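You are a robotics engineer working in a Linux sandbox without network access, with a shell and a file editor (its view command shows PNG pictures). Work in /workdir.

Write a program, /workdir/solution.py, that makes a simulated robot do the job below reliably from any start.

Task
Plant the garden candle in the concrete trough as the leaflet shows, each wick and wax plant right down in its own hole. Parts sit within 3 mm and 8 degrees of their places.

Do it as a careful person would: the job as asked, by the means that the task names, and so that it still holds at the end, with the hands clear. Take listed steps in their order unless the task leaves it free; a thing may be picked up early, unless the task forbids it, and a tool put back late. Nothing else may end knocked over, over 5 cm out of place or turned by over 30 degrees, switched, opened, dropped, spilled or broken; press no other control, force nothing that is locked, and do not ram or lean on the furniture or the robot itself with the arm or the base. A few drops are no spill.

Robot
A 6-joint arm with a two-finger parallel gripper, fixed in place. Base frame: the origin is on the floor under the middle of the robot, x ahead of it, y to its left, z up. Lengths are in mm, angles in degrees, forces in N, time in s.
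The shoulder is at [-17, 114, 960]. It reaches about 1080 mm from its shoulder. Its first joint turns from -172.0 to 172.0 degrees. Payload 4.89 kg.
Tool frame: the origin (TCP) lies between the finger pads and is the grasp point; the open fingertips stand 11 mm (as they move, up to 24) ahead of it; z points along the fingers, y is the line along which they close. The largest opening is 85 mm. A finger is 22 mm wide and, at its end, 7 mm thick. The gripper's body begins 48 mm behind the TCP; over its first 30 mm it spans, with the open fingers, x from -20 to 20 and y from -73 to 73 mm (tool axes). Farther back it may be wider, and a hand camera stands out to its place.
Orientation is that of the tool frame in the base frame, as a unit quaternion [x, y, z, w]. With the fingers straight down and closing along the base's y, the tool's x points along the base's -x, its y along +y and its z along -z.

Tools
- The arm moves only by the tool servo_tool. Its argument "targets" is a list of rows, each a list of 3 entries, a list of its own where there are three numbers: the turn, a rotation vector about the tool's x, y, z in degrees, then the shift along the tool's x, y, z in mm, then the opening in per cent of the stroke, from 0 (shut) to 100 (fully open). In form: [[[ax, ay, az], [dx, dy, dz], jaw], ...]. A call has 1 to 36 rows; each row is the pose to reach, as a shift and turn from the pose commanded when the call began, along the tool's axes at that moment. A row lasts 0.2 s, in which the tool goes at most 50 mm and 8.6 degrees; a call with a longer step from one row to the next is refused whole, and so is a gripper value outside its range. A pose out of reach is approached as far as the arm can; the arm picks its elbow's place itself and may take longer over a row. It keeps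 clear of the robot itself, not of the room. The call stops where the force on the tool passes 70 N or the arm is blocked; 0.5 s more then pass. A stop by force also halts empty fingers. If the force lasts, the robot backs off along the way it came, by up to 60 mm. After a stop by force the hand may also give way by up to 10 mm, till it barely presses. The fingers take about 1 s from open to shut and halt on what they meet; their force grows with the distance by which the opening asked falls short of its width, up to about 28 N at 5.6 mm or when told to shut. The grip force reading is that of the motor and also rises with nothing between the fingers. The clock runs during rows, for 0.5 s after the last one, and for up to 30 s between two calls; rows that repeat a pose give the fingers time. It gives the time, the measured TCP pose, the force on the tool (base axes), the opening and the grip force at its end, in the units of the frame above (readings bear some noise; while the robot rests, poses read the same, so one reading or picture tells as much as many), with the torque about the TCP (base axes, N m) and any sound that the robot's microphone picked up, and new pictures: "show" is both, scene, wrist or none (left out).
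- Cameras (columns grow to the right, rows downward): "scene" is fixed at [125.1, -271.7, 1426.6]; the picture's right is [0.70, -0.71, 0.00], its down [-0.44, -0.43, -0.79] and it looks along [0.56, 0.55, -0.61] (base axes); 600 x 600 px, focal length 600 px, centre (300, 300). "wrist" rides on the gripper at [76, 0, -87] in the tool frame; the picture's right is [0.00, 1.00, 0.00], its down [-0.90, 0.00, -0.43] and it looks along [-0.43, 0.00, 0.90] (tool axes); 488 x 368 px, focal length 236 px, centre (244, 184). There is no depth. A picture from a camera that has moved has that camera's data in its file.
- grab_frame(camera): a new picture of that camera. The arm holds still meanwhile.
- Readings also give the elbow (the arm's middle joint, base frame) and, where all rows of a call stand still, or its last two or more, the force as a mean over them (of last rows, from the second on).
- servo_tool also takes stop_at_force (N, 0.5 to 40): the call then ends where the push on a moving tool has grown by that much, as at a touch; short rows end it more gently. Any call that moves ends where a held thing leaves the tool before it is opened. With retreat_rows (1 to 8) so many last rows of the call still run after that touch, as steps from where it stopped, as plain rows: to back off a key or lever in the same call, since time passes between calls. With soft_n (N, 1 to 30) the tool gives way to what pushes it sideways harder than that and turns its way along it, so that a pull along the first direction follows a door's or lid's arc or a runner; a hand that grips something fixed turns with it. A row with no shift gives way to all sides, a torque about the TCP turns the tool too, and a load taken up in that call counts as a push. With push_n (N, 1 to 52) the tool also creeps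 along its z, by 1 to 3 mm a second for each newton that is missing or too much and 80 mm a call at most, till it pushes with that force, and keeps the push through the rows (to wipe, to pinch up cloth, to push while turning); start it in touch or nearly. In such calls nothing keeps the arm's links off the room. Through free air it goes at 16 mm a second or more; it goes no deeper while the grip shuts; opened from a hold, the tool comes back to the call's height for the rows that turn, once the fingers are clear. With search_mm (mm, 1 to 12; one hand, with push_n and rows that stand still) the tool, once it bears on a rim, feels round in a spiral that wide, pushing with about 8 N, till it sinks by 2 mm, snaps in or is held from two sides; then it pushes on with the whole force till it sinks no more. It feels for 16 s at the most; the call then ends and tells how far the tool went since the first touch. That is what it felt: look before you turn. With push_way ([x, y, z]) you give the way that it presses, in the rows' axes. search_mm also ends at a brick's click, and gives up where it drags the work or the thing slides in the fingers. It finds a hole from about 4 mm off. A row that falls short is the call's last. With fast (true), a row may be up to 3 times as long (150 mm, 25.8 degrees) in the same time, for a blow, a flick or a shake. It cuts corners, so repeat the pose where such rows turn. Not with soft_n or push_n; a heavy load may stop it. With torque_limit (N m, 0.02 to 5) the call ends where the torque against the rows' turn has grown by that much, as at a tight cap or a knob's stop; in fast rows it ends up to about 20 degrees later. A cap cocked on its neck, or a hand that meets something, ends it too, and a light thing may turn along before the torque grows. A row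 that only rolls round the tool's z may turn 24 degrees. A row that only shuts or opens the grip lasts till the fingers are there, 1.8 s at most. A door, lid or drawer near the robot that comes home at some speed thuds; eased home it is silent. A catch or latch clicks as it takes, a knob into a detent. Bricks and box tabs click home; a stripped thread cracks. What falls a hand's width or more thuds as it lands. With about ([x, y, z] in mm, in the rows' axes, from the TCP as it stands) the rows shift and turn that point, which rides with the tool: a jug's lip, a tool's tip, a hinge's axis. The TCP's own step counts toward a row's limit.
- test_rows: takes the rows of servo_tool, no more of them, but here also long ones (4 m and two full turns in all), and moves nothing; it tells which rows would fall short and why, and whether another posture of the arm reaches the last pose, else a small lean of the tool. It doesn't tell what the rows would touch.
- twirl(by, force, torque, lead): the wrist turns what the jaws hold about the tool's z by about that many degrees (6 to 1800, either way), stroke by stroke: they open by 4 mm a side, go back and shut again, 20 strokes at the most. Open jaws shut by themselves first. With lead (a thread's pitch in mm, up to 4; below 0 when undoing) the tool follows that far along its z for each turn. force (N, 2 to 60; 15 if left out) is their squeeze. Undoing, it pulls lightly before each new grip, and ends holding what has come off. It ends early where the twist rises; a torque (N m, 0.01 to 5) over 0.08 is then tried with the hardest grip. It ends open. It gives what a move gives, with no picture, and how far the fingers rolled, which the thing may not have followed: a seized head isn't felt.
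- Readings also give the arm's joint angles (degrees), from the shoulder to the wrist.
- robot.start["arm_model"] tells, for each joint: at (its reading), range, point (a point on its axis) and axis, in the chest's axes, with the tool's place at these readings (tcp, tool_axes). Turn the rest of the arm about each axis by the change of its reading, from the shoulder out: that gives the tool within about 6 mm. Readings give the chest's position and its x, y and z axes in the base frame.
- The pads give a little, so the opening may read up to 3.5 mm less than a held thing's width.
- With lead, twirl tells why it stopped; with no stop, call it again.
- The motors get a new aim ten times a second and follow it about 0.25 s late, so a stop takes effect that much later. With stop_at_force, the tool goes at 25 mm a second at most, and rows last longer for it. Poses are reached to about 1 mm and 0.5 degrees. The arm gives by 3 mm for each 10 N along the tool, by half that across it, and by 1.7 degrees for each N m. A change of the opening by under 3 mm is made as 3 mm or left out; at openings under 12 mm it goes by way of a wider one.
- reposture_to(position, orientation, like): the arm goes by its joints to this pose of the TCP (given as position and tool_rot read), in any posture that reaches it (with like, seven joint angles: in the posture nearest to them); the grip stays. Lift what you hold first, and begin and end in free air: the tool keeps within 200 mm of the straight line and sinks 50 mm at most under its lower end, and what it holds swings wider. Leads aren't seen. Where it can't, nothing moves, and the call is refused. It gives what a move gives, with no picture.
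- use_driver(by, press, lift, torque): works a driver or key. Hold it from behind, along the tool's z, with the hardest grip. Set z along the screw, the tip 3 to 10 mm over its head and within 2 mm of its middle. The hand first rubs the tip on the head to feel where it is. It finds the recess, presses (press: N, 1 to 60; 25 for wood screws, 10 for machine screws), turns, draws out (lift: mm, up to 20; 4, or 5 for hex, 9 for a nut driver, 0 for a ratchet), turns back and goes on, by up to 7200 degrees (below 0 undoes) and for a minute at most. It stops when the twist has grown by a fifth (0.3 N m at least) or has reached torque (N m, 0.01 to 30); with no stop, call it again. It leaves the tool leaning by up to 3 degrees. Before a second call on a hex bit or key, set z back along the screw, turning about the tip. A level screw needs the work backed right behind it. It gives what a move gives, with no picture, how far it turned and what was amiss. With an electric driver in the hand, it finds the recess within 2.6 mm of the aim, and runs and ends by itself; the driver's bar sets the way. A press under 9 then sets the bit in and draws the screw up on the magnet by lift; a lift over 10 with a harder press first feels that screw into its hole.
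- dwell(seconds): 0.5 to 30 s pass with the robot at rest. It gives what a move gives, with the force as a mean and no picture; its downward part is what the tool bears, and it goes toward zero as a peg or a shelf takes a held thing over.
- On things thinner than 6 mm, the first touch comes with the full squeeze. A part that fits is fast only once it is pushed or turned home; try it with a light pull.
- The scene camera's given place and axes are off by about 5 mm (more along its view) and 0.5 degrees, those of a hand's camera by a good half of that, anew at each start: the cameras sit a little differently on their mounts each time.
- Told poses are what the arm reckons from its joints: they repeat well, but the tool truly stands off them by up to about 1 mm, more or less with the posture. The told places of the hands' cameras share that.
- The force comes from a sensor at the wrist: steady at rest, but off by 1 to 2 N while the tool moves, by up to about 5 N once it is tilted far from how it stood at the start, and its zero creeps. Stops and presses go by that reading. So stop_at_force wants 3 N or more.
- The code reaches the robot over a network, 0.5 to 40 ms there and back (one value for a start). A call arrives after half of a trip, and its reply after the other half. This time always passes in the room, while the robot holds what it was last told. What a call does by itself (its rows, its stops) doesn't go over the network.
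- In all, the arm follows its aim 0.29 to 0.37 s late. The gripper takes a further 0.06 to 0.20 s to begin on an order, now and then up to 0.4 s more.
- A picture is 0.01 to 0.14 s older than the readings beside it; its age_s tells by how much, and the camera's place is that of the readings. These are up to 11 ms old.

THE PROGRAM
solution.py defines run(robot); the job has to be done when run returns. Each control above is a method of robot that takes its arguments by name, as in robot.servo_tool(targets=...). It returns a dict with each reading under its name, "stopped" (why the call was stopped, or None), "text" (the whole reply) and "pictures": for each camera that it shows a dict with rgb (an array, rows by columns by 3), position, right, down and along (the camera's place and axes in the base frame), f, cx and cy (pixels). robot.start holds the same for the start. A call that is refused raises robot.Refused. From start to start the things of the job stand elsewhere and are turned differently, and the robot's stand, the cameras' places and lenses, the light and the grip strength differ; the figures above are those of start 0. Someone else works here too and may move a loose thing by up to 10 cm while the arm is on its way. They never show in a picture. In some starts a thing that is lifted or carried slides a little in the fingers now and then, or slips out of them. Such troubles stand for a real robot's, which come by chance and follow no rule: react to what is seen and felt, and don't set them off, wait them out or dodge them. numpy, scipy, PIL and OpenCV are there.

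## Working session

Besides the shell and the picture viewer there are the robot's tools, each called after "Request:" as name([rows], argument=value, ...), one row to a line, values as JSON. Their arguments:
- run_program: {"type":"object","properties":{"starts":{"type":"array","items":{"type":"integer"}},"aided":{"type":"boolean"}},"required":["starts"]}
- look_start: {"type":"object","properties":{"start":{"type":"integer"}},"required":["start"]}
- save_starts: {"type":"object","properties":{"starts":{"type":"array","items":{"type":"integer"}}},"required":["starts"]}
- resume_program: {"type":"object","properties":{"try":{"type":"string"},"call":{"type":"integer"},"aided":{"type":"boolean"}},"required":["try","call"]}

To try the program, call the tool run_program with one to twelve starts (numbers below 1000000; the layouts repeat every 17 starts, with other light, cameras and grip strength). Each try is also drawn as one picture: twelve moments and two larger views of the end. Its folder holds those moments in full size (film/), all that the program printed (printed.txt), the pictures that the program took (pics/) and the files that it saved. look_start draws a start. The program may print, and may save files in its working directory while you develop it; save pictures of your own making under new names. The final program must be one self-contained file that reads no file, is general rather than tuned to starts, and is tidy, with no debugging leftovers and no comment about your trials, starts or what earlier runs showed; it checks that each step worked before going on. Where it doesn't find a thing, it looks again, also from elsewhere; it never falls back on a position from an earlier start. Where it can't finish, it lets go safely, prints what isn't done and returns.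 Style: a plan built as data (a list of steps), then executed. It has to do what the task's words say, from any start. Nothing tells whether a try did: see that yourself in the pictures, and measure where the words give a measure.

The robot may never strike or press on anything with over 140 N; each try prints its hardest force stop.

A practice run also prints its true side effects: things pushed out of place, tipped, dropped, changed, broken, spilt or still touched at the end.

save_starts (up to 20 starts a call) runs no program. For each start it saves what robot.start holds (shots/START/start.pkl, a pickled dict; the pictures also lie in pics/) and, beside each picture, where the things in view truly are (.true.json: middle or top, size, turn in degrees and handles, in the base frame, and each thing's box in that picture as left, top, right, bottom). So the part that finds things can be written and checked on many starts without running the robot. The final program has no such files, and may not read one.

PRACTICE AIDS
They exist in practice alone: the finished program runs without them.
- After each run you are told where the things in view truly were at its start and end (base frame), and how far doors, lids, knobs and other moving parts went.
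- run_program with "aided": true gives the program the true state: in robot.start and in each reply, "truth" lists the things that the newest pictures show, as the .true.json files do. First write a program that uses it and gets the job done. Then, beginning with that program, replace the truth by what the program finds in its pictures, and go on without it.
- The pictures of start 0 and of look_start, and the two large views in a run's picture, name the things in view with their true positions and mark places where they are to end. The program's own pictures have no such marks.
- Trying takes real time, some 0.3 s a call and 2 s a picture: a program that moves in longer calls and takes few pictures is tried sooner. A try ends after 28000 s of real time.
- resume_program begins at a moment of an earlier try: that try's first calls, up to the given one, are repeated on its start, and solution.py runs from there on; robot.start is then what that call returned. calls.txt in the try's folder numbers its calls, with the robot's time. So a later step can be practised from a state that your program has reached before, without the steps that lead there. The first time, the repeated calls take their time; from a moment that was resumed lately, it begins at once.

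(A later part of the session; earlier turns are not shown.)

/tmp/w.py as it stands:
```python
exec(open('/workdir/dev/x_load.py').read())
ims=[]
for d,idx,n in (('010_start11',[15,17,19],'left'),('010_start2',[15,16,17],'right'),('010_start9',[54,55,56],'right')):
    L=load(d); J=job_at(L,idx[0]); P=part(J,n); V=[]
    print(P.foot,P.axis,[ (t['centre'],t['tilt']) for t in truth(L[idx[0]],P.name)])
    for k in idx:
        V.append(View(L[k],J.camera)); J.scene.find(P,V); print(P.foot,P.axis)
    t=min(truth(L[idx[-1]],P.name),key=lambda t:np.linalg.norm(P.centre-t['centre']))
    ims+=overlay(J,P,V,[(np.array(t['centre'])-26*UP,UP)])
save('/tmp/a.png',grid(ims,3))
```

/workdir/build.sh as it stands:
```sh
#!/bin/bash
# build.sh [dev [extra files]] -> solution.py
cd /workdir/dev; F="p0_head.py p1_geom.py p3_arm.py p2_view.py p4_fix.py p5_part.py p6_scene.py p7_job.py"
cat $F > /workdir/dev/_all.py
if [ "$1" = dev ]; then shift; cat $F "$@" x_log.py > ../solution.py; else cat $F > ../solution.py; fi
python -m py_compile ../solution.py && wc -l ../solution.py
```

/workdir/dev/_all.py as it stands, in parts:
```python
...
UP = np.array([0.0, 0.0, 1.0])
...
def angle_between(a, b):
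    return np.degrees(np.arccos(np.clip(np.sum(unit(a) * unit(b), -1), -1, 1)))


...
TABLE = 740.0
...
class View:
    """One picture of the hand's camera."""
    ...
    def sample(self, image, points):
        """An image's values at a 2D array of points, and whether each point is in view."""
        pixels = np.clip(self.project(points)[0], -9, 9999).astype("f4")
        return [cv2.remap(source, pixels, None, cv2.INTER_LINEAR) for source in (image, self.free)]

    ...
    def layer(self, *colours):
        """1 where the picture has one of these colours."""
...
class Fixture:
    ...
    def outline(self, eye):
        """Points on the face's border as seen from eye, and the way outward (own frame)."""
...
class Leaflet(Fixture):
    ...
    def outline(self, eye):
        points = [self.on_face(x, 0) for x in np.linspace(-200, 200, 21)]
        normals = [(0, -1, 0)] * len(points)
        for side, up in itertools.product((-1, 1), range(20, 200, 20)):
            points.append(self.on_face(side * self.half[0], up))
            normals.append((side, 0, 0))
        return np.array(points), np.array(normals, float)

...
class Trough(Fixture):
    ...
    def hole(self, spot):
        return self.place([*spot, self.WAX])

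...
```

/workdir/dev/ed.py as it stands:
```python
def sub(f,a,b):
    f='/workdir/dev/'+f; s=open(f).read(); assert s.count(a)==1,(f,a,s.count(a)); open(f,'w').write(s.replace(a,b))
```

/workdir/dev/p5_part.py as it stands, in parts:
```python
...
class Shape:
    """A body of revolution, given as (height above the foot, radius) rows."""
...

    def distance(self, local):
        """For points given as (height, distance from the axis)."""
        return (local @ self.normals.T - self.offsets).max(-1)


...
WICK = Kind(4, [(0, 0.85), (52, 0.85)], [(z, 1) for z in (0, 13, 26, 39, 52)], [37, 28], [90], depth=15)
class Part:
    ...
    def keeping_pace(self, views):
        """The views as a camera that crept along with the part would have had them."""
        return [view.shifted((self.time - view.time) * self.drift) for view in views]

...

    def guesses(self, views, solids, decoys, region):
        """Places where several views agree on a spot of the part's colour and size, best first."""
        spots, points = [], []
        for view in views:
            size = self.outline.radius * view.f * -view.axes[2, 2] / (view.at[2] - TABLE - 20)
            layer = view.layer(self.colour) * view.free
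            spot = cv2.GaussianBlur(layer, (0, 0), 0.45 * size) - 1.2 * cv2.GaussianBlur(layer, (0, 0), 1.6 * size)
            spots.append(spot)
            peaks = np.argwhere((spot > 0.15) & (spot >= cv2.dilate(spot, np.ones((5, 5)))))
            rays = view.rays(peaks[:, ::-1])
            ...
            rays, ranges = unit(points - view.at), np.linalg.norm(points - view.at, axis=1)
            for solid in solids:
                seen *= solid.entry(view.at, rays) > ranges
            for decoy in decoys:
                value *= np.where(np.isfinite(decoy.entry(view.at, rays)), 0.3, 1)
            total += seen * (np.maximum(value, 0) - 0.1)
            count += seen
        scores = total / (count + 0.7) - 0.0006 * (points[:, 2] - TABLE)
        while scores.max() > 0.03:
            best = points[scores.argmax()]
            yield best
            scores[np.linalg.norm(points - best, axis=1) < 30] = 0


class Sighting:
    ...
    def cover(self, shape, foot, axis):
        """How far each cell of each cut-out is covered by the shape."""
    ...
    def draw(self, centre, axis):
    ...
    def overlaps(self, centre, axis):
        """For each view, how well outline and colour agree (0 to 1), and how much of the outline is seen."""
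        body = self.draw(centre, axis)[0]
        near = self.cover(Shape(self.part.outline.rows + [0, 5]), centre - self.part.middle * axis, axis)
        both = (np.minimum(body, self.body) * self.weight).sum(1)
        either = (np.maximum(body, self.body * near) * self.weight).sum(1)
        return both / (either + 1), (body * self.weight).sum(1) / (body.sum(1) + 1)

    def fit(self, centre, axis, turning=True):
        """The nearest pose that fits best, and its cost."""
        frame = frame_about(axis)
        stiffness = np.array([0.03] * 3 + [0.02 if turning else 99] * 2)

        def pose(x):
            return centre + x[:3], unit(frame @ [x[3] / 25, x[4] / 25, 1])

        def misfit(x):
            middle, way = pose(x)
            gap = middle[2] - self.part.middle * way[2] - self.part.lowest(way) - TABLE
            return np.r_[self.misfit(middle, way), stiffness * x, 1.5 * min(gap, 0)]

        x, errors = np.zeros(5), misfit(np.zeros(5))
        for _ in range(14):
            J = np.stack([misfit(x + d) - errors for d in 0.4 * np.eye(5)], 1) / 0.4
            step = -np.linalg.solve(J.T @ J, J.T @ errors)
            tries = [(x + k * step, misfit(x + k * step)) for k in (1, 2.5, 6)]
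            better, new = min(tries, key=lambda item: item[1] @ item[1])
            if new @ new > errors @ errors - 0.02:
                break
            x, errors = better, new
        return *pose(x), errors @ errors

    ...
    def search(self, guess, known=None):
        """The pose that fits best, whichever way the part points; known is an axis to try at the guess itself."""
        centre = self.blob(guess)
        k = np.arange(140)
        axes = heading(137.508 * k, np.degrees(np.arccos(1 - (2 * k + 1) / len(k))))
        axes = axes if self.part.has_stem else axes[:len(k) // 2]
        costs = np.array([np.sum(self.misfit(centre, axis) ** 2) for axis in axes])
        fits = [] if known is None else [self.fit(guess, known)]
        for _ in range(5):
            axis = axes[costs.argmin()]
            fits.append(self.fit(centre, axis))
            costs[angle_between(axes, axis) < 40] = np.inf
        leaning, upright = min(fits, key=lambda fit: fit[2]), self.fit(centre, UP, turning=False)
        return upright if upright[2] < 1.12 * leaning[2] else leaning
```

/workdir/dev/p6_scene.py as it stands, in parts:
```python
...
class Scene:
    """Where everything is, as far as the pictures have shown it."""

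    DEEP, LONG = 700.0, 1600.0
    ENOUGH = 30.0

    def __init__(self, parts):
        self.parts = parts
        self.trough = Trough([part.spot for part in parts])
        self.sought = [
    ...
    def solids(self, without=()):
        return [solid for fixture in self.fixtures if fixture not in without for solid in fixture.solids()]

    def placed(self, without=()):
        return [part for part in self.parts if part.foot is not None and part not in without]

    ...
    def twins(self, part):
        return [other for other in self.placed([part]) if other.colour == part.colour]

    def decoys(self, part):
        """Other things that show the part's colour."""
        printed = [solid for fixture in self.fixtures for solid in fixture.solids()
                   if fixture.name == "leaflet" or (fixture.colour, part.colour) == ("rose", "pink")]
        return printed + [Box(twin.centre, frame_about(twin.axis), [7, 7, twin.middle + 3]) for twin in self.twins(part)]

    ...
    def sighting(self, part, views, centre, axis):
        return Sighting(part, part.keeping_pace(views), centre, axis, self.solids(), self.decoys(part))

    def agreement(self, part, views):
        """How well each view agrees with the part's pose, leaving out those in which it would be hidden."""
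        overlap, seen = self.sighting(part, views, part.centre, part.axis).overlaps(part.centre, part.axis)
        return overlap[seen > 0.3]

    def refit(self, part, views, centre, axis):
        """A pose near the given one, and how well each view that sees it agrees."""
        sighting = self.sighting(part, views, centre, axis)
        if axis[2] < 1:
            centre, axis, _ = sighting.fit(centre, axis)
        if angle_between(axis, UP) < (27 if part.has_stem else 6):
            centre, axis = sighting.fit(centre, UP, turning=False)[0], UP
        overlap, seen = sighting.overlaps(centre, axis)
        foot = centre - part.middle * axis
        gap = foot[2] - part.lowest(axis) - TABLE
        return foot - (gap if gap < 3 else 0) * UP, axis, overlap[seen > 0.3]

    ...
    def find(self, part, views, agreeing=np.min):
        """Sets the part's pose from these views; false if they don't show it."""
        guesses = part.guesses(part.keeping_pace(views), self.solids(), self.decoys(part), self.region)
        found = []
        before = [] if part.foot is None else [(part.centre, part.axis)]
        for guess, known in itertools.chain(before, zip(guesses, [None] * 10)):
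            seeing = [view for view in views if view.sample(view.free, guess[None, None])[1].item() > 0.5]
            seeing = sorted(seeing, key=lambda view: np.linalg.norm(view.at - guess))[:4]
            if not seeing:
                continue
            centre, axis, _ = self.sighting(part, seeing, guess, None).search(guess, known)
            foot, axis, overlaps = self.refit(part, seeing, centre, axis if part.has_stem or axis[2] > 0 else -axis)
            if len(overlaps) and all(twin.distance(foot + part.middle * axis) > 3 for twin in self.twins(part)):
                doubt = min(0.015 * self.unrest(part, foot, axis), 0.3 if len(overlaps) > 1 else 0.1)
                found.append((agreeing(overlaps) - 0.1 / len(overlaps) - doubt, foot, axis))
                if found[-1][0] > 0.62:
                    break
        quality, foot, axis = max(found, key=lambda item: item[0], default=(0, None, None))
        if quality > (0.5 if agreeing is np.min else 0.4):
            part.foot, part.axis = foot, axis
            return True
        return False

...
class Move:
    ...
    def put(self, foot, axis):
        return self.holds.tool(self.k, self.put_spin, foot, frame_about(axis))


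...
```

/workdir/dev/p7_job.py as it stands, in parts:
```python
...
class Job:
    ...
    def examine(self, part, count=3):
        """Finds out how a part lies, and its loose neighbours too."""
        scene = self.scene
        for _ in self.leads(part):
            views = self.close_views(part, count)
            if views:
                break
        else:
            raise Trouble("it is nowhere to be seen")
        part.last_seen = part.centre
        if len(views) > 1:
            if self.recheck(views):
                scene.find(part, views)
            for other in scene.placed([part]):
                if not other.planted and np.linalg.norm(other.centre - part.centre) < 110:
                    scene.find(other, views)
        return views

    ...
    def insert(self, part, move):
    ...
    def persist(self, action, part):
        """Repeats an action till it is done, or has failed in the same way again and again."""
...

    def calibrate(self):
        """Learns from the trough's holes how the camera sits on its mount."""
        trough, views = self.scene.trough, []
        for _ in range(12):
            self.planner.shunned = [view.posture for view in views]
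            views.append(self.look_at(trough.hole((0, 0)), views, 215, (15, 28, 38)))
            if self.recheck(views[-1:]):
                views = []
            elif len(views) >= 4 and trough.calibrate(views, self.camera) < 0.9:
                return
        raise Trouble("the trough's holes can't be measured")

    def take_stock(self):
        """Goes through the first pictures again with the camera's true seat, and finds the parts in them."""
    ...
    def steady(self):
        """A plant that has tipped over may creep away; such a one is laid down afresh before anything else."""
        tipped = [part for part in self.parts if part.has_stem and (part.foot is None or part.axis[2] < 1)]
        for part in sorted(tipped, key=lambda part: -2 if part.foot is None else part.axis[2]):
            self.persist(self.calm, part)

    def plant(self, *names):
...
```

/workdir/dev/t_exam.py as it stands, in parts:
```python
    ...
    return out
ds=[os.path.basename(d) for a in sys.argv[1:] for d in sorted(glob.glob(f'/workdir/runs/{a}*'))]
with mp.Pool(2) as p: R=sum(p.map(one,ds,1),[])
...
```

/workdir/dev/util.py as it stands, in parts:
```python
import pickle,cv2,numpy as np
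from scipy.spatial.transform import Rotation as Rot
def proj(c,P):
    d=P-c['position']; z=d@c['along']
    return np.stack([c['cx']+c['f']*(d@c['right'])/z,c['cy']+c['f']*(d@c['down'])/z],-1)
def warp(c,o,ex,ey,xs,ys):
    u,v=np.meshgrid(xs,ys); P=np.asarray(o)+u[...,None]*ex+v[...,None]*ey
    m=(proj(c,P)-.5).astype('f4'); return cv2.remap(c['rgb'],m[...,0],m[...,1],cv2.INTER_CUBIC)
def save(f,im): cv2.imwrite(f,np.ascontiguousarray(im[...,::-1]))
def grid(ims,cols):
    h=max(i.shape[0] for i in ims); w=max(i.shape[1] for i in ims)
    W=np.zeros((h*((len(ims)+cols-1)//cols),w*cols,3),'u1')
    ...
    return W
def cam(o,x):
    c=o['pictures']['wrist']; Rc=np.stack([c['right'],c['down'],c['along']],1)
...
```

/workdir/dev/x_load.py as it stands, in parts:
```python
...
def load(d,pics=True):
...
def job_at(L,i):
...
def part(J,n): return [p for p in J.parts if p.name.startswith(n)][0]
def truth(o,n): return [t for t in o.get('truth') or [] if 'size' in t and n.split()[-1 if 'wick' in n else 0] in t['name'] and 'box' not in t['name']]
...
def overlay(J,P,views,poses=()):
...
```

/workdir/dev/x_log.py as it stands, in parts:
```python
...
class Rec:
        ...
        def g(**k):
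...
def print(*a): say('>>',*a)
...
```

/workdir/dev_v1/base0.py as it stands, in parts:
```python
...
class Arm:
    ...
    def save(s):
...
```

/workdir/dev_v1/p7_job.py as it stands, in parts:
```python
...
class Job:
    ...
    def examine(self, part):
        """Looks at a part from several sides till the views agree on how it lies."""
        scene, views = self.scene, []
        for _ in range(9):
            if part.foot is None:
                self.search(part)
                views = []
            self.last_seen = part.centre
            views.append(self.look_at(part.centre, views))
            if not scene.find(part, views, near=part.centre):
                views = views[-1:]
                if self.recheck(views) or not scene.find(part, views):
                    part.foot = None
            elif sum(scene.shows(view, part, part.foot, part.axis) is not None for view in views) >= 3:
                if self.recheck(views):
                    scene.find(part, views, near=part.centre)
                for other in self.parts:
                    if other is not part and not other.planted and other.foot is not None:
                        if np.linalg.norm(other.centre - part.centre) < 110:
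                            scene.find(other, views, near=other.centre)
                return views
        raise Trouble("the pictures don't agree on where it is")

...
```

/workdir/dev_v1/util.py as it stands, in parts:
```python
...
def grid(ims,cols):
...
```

View /tmp/a.png

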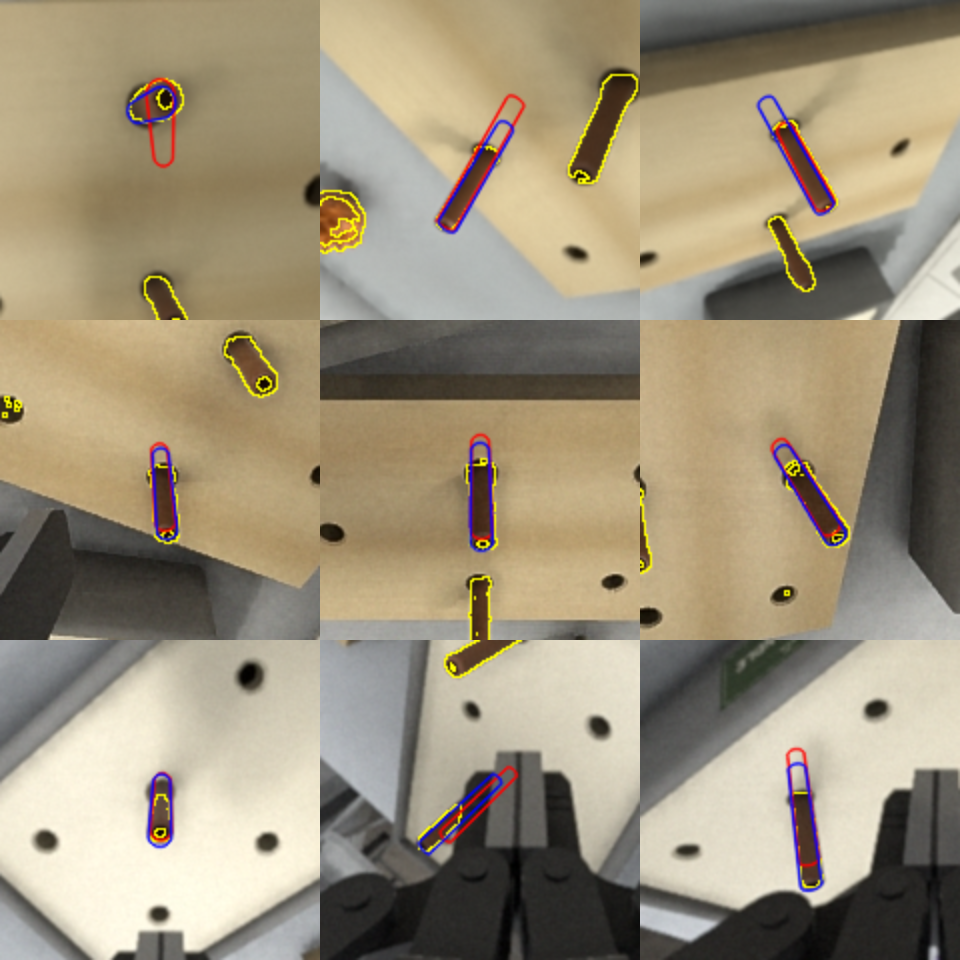

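```bash
cd /workdir && export OMP_NUM_THREADS=1 && python - <<'E'
import sys; sys.path.insert(0,'dev')
from ed import sub
sub('p5_part.py','''        stiffness = np.array([0.03] * 3 + [0.02 if turning else 99] * 2)
''','''        stiffness = np.array([0.03] * 3 + [0.02 if turning else 99] * 2)
        if not (turning or self.part.has_stem):
            centre = np.r_[centre[:2], max(self.floor - self.part.kind.depth, TABLE) + self.part.middle]
            stiffness[2] = 99
''')
sub('p5_part.py','''        """The nearest pose that fits best, and its cost."""''','''        """The nearest pose that fits best, and its cost. A wick that stands is taken to be down in a hole."""''')
sub('p5_part.py','''        leaning, upright = min(fits, key=lambda fit: fit[2]), self.fit(centre, UP, turning=False)
''','''        uprights = [self.fit(start, UP, turning=False) for start in (centre, guess)]
        leaning, upright = (min(some, key=lambda fit: fit[2]) for some in (fits, uprights))
''')
E
./build.sh dev; python /tmp/w.py
```

```text
1747 ../solution.py
[739.5 457.4 740. ] [0. 0. 1.] [([735.0, 514.0, 771.0], 0), ([740.0, 457.0, 771.0], 0)]
[736.  514.9 745. ] [0. 0. 1.]
[735.7 514.7 745. ] [0. 0. 1.]
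[735.6 514.7 745. ] [0. 0. 1.]
[658.3 492.3 740. ] [0. 0. 1.] [([658.0, 494.0, 771.0], 0), ([658.0, 436.0, 771.0], 0)]
[657.  437.5 745. ] [0. 0. 1.]
[657.7 436.4 745. ] [0. 0. 1.]
[658.  435.6 745. ] [0. 0. 1.]
[651.2 243.9 766. ] [0. 0. 1.] [([744.0, 257.0, 792.0], 0), ([651.0, 243.0, 792.0], 0)]
[651.2 243.9 766. ] [0. 0. 1.]
[648.  238.1 763.5] [0.1 0.1 1. ]
[649.1 239.  758.3] [0.1 0.1 1. ]
```

```bash
cd /workdir && export OMP_NUM_THREADS=1 && cat > /tmp/w2.py <<'E'
exec(open('/workdir/dev/x_load.py').read())
d,idx,n=('010_start9',[54,55,56],'right')
L=load(d); J=job_at(L,idx[0]); P=part(J,n); V=[View(L[k],J.camera) for k in idx]
print([(t.foot,t.axis) for t in J.scene.twins(P)])
ims=[]
for ax in (None,UP):
  S=J.scene.sighting(P,V,P.centre,ax)
  b=S.draw(P.centre,UP)[0]
  print(S.floor,S.fit(P.centre,UP,False),S.fit(P.centre,UP))
  for k in range(3):
    im=np.stack([S.body[k],b[k],1-S.weight[k]],-1).reshape(52,52,3)
    ims.append(cv2.resize((im*255).astype('u1'),None,fx=5,fy=5,interpolation=cv2.INTER_NEAREST))
save('/tmp/a.png',grid(ims,3))
E
python /tmp/w2.py
```

```text
[(array([744.1, 257.9, 766. ]), array([0., 0., 1.]))]
781.0000000000001 (array([651.5, 243.2, 792. ]), array([0., 0., 1.]), np.float64(24.53115562650875)) (array([650.8, 242.1, 787.1]), array([0. , 0.1, 1. ]), np.float64(13.363115974170624))
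781.0000000000001 (array([651.5, 243.1, 792. ]), array([0., 0., 1.]), np.float64(22.688027606832875)) (array([650.8, 242.1, 787.1]), array([0. , 0.1, 1. ]), np.float64(13.35486487492639))
```

View /tmp/a.png

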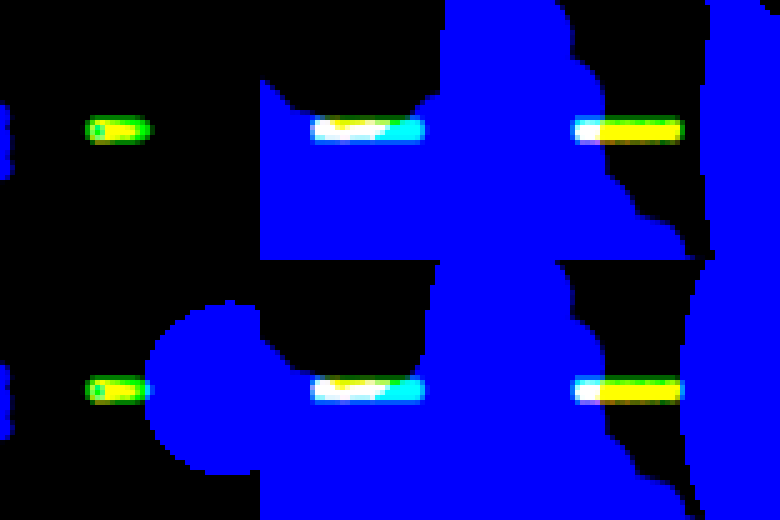

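```bash
cd /workdir && export OMP_NUM_THREADS=1 && python - <<'E'
import sys; sys.path.insert(0,'dev')
from ed import sub
sub('p6_scene.py','''(27 if part.has_stem else 6):''','''(27 if part.has_stem or sighting.floor > TABLE else 6):''')
E
./build.sh dev; python dev/t_exam.py 010 2>&1 | sed 's/np.float64//g' | tail
cat > dev/t_over.py <<'E'
# overview find bench
exec(open('/workdir/dev/x_load.py').read())
import multiprocessing as mp
def one(d):
    L=load(d); ov=[i for i,o in enumerate(L) if i and 'survey' in o['tag'] and o.get('pictures')][-8:]
    i=max(i for i,o in enumerate(L) if i and 'calibrate' in o['tag'])+1
    J=job_at(L,i); J.overview=[View(L[k],J.camera) for k in ov]
    for p in J.parts: p.put(None,None)
    t0=time.process_time(); J.take_stock(); cpu=time.process_time()-t0
    T={}
    for k in ov:
        for t in L[k].get('truth') or []:
            if 'size' in t: T[t['name'],tuple(np.round(np.array(t['centre'])/20)) if 'wick' in t['name'] else 0]=t
    out=[]
    for P in J.parts:
        tt=truth({'truth':list(T.values())},P.name)
        if P.foot is None: out.append(P.name[:6]+' MISSING'); continue
        c=P.foot+P.hull.top/2*P.axis; t=min(tt,key=lambda t:np.linalg.norm(c-t['centre']))
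        e=np.linalg.norm(c-t['centre']); dt=angle_between(P.axis,UP)-t['tilt']
        if e>5 or abs(dt)>15: out.append(f"{P.name[:6]} e{e:.0f} tilt {t['tilt']}->{angle_between(P.axis,UP):.0f}")
    a,b=J.parts[:2]
    if a.foot is not None and b.foot is not None and np.linalg.norm(a.foot-b.foot)<10: out.append('SAME WICK')
    return d,round(cpu,1),out
ds=[os.path.basename(d) for a in sys.argv[1:] for d in sorted(glob.glob(f'/workdir/runs/{a}*'))]
with mp.Pool(2) as p:
    for r in p.map(one,ds,1): print(*r)
E
python dev/t_over.py 010 009
```

```text
1747 ../solution.py
010_start2 [56, 58, 59] round cactus 0 [(1, (4.6), 174), (1, (6.9), 173), (1, (0.5), 0)] [83. 92. 92.] 0.0 0.8
010_start3 [177, 178, 179] teal rosette 137 [(1, (14.0), -6), (1, (4.5), -2), (1, (15.1), -137)] [32. 81. 44.] 0.0 1.1
010_start3 [181, 182, 183] teal rosette 136 [(1, (0.9), -137), (1, (17.2), -137), (1, (24.0), -136)] [78. 62. 20.] 0.0 1.5
010_start7 [214, 215, 216] round cactus 0 [(1, (4.1), 173), (1, (6.9), 174), (1, (0.3), 0)] [82. 91. 92.] 0.0 0.9
010_start9 [54, 55, 56] right wick 0 [(0, (1.0), 0), (0, (1.0), 0), (1, (2.6), 0)] [47. 30. 74.] 0.0 2.6
144 episodes; err [0.8 1.6] single [2.2 5.6] min agreement [30.9 73.7 78.7 83.4] cpu 0.7277652201944443
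010_start0 4.3 []
010_start10 4.6 ['round  e3 tilt 0->36']
010_start11 5.3 ['round  e6 tilt 0->173']
010_start12 4.4 []
010_start14 4.9 ['right  MISSING']
010_start15 3.6 []
010_start16 4.7 ['left w MISSING', 'right  MISSING', 'round  e5 tilt 0->178']
010_start2 6.8 ['teal r e9 tilt 137->0']
010_start3 4.3 []
010_start7 4.4 ['round  e6 tilt 0->174']
010_start8 5.3 ['right  MISSING']
010_start9 3.7 ['round  e3 tilt 0->32']
009_start13 4.6 ['yellow e3 tilt 0->38']
009_start5 4.6 []
```

```bash
cd /workdir && export OMP_NUM_THREADS=1 && sed -e "s/        if e>5 or abs(dt)>15: out.append(.*/        ag=J.scene.agreement(P,J.overview)\n        if P.has_stem and (ag.min()<0.62 or t['tilt']>0 or abs(dt)>10): out.append(f\"{P.name[:6]} {t['tilt']}->{angle_between(P.axis,UP):.0f} {(ag*100).round().astype(int)}\")/" dev/t_over.py > /tmp/t_over2.py && python /tmp/t_over2.py 010 009; grep -n "calibrate" runs/010_start2/trace.txt | tail -2 | cut -c1-150
```

```text
010_start0 4.1 ['teal r 46->46 [89 88 87 90]']
010_start10 4.3 ['round  0->36 [77 82 80]', 'pink b 131->126 [78 81 77]', 'yellow 115->110 [69 86 76 80]']
010_start11 5.6 ['tall c 90->92 [73 85 78 84 88]', 'purple 134->132 [88 87 83 85 90]', 'round  0->173 [84 79 73]']
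010_start12 3.9 ['tall c 90->92 [92 88 90]', 'teal r 136->135 [88 74 70 83 90 89]']
010_start14 4.4 ['right  MISSING', 'purple 134->133 [85 87 90 87 91]']
010_start15 3.6 ['pink b 131->128 [90 89 93]']
010_start16 4.4 ['left w MISSING', 'right  MISSING', 'purple 134->134 [81 76 88 88 88]', 'round  0->178 [89 82 82]']
010_start2 6.5 ['tall c 0->0 [84 49 71 85]', 'teal r 137->0 [15 68 57]']
010_start3 4.3 ['round  121->120 [92 90 94 87]']
010_start7 4.5 ['purple 157->155 [90 87 87 82]', 'round  0->174 [88 86 89 85 83 79 90]', 'teal r 90->88 [69 83 87 87 81 87]']
010_start8 5.4 ['right  MISSING', 'yellow 131->131 [75 73 75 76 72]']
010_start9 3.8 ['tall c 90->94 [71 77 83 82 84 85]', 'round  0->32 [88 78 79]']
009_start13 4.4 ['pink b 131->131 [82 80 87]', 'teal r 136->133 [86 59 88 89 65]', 'yellow 0->38 [83 78 87]']
009_start5 4.3 []
13:#13  calibrate/look_at t 45.2 cpu 0.1 [621.6, 243.0, 874.9] tilt 26 F [-1.4, -1.1, -0.1] w 85.2   
14:#14  calibrate/look_at t 47.3 cpu 0.0 [611.1, 245.7, 882.4] tilt 32 F [-1.0, -1.2, 0.2] w 85.2 P  
```

```bash
cd /workdir && export OMP_NUM_THREADS=1 && cat > /tmp/w3.py <<'E'
exec(open('/workdir/dev/x_load.py').read())
ims=[]
for d in ('010_start16','010_start14','010_start8'):
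    L=load(d); ov=[i for i,o in enumerate(L) if i and 'survey' in o['tag'] and o.get('pictures')][-8:]
    i=max(i for i,o in enumerate(L) if i and 'calibrate' in o['tag'])+1
    J=job_at(L,i); V=[View(L[k],J.camera) for k in ov]
    for p in J.parts: p.put(None,None)
    P=J.parts[0]
    T=[truth(L[k],'wick') for k in ov]; T=max(T,key=len); print(d,[(t['centre'],t['tilt']) for t in T])
    print([g.round() for g,_ in zip(P.guesses(V,J.scene.solids(),J.scene.decoys(P),J.scene.region),range(10))])
    for t in T:
        P.put(np.array(t['centre'])-26*UP,UP); print(J.scene.agreement(P,V)*100)
    S=[v for v in V if v.sample(v.free,P.centre[None,None])[1].item()>.5]; S=sorted(S,key=lambda v:np.linalg.norm(v.at-P.centre))[:3]
    ims+=overlay(J,P,S)
save('/tmp/a.png',grid(ims,3))
E
python /tmp/w3.py
```

```text
010_start16 [([708.0, 494.0, 771.0], 0), ([708.0, 436.0, 771.0], 0)]
[array([ 620., -450.,  752.]), array([ 605., -431.,  773.]), array([ 732., -457.,  743.]), array([ 556., -461.,  743.]), array([ 590., -460.,  743.]), array([ 590., -411.,  794.]), array([ 725., -439.,  767.]), array([ 545., -441.,  764.]), array([ 577., -440.,  764.]), array([ 575., -391.,  815.])]
[68.2 85.1 78.6 67.6]
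[54.1 77.5 76.9 84.3 64.3]
010_start14 [([643.0, 461.0, 771.0], 0), ([636.0, 403.0, 771.0], 0)]
[array([ 589., -288.,  758.]), array([ 582., -267.,  782.]), array([ 576., -246.,  806.]), array([621., 402., 797.]), array([680., 543., 761.]), array([664., 569., 758.]), array([ 758., -616.,  743.]), array([ 693., -438.,  767.]), array([636., 403., 764.]), array([ 527., -462.,  743.])]
[55.3 72.1 64.4 49.2 52.1]
[54.3 76.6 66.  72.  68.1]
010_start8 [([716.0, 516.0, 771.0], 0), ([709.0, 458.0, 771.0], 0)]
[array([ 683., -452.,  749.]), array([ 555., -460.,  743.]), array([ 737., -456.,  743.]), array([ 544., -440.,  764.]), array([ 730., -438.,  767.]), array([ 533., -420.,  785.]), array([ 724., -419.,  791.]), array([ 625., -391.,  815.]), array([ 522., -401.,  806.]), array([717., 515., 761.])]
[48.6 66.4 73.  70.1]
[42.3 49.  66.9 68.9 68.2]
```

View /tmp/a.png

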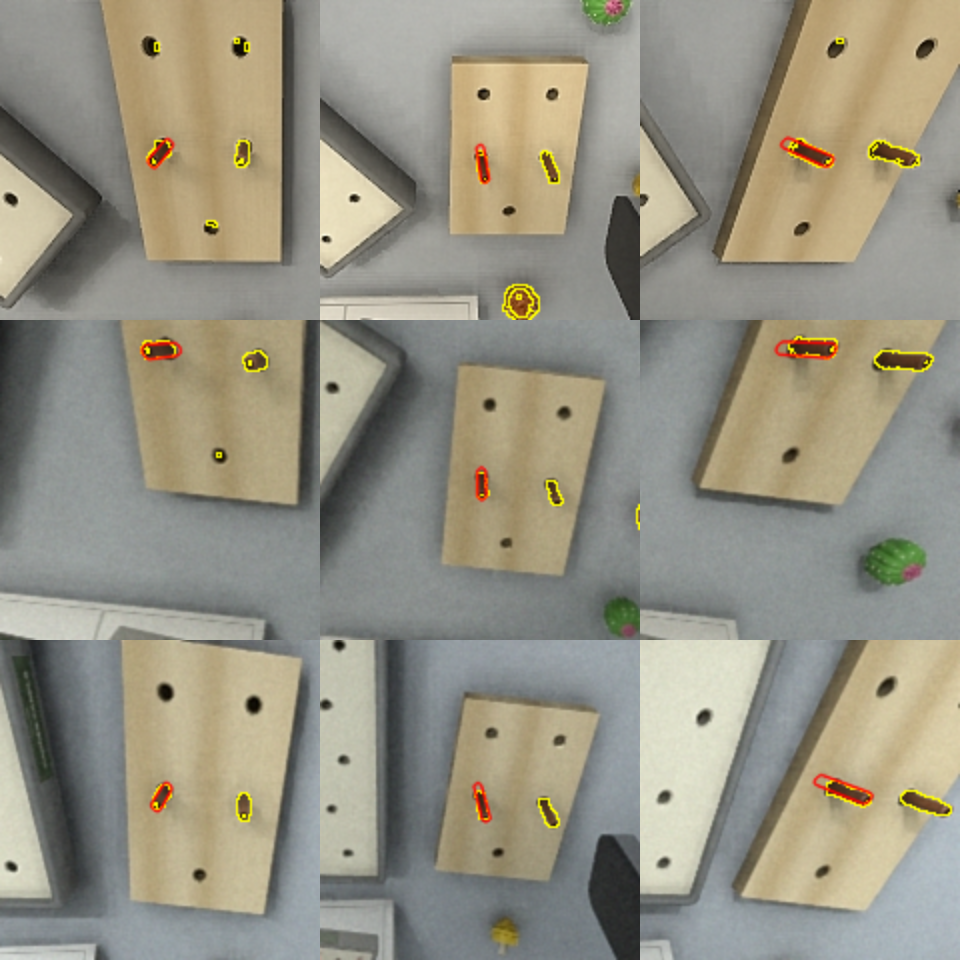

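```bash
cd /workdir && export OMP_NUM_THREADS=1 && cat > /tmp/w4.py <<'E'
exec(open('/workdir/dev/x_load.py').read())
ims=[]
for d in ('010_start16','010_start14'):
    L=load(d); ov=[i for i,o in enumerate(L) if i and 'survey' in o['tag'] and o.get('pictures')][-8:]
    i=max(i for i,o in enumerate(L) if i and 'calibrate' in o['tag'])+1
    J=job_at(L,i); V=[View(L[k],J.camera) for k in ov]
    print(J.scene.region,[(f.name,f.pose) for f in J.scene.sought])
    for v in (V[2],V[7]):
        im=v.rgb.astype('u1').copy(); im[v.layer('brown')>0]=(255,0,255); ims.append(im)
save('/tmp/a.png',grid(ims,2))
E
python /tmp/w4.py
```

```text
[[ 500. -838.]
 [1200.  762.]] [('trough', array([698.4, 250.1,  43.1])), ('leaflet', array([911.5, 230.1, -88.6])), ('leaflet', array([ 984.5, -474.9,  -90.4])), ('board', array([715.1,  16.8,  89.9])), ('board', array([708.2, 465. ,  90. ])), ('blue box', array([ 648.1, -150.8,    2.2])), ('pink box', array([ 622.3, -235.7,   -3.7])), ('white box', array([ 807.9, -205.5,   98.1]))]
[[ 450. -836.]
 [1150.  764.]] [('trough', array([611.5, 228.6, 326.5])), ('leaflet', array([828.5, 230.4, -96.4])), ('leaflet', array([ 934.4, -473.1,  -90.1])), ('board', array([657.7,  15.4,  90.2])), ('board', array([638.6, 432.4,  84. ])), ('blue box', array([ 597.4, -150. ,    2.5])), ('pink box', array([ 572.5, -235.3,  176.8])), ('white box', array([ 757.9, -205. ,   97.4]))]
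```

View /tmp/a.png

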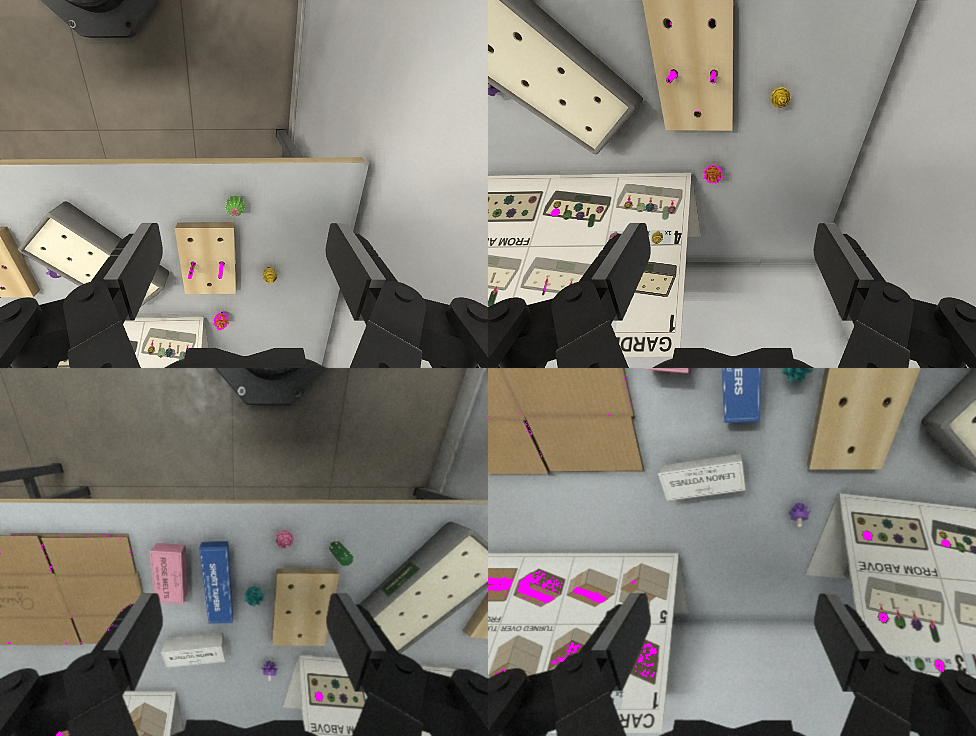

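```bash
cd /workdir && export OMP_NUM_THREADS=1 && python - <<'E'
import sys; sys.path.insert(0,'dev')
from ed import sub
sub('p5_part.py','''    def guesses(self, views, solids, decoys, region):
        """Places where several views agree on a spot of the part's colour and size, best first."""''','''    def guesses(self, views, solids, decoys, region, around):
        """Places where several views agree on a spot of the part's colour and size, the likeliest first."""''')
sub('p5_part.py','''        while scores.max() > 0.03:
''','''        scores *= (scores > 0.03) / (1 + np.sum((points[:, :2] - around) ** 2, 1) / 350 ** 2)
        while scores.max() > 0:
''')
sub('p5_part.py','''        near = self.cover(Shape(self.part.outline.rows + [0, 5]), centre - self.part.middle * axis, axis)
''','''        near = self.cover(self.part.outline.grown(5), centre - self.part.middle * axis, axis)
''')
sub('p5_part.py','''    def distance(self, local):
        """For points given as (height, distance from the axis)."""''','''    def grown(self, margin):
        return Shape(self.rows + np.c_[np.linspace(-margin, margin, len(self.rows)), np.full(len(self.rows), margin)])

    def distance(self, local):
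        """For points given as (height, distance from the axis)."""''')
sub('p6_scene.py','''        guesses = part.guesses(part.keeping_pace(views), self.solids(), self.decoys(part), self.region)
''','''        around = self.trough.pose if part.last_seen is None else part.last_seen
        guesses = part.guesses(part.keeping_pace(views), self.solids(), self.decoys(part), self.region, around[:2])
''')
sub('p7_job.py','''            for other in scene.placed([part]):
                if not other.planted and np.linalg.norm(other.centre - part.centre) < 110:
                    scene.find(other, views)
''','''            for other in self.parts:
                if other is not part and not other.planted:
                    if other.foot is None or np.linalg.norm(other.centre - part.centre) < 110:
                        scene.find(other, views)
''')
sub('p7_job.py','''        tipped = [part for part in self.parts if part.has_stem and (part.foot is None or part.axis[2] < 1)]
        for part in sorted(tipped, key=lambda part: -2 if part.foot is None else part.axis[2]):
            self.persist(self.calm, part)
''','''        def worry(part):
            if part.foot is None or self.scene.agreement(part, self.overview).min(initial=1) < 0.45:
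                return 180
            return angle_between(part.axis, UP)

        worries = {part: worry(part) for part in self.parts if part.has_stem}
        for part in sorted(worries, key=worries.get, reverse=True):
            if worries[part] > 5:
                self.persist(self.calm, part)
''')
E
./build.sh dev; python dev/t_over.py 010 009;  python dev/t_exam.py 010 2>&1 | sed 's/np.float64//g' | tail
```

```text
1759 ../solution.py
010_start0 4.4 []
010_start10 5.0 ['round  e3 tilt 0->36']
010_start11 6.1 ['round  e6 tilt 0->173']
010_start12 4.2 []
010_start14 3.8 []
010_start15 3.9 []
010_start16 3.9 ['round  e5 tilt 0->178']
010_start2 5.7 ['teal r e9 tilt 137->0']
010_start3 5.1 []
010_start7 4.3 ['round  e6 tilt 0->174']
010_start8 4.3 []
010_start9 4.0 ['round  e3 tilt 0->32']
009_start13 4.3 ['yellow e3 tilt 0->39']
009_start5 4.1 []
010_start2 [56, 58, 59] round cactus 0 [(1, (4.6), 174), (1, (6.9), 173), (1, (0.5), 0)] [83. 92. 92.] 0.0 0.8
010_start3 [177, 178, 179] teal rosette 137 [(1, (14.0), -6), (1, (4.5), -2), (1, (15.1), -137)] [30. 81. 43.] 0.0 1.2
010_start3 [181, 182, 183] teal rosette 136 [(1, (0.9), -137), (1, (17.2), -137), (1, (24.0), -136)] [78. 62. 19.] 0.0 1.7
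010_start7 [214, 215, 216] round cactus 0 [(1, (4.1), 173), (1, (6.9), 174), (1, (0.3), 0)] [82. 90. 92.] 0.0 0.9
010_start9 [54, 55, 56] right wick 0 [(0, (1.0), 0), (0, (1.0), 0), (1, (2.6), 0)] [47. 30. 74.] 0.0 2.7
144 episodes; err [0.8 1.6] single [2.2 5.6] min agreement [29.8 73.2 78.4 83.2] cpu 0.7757415579999998
```

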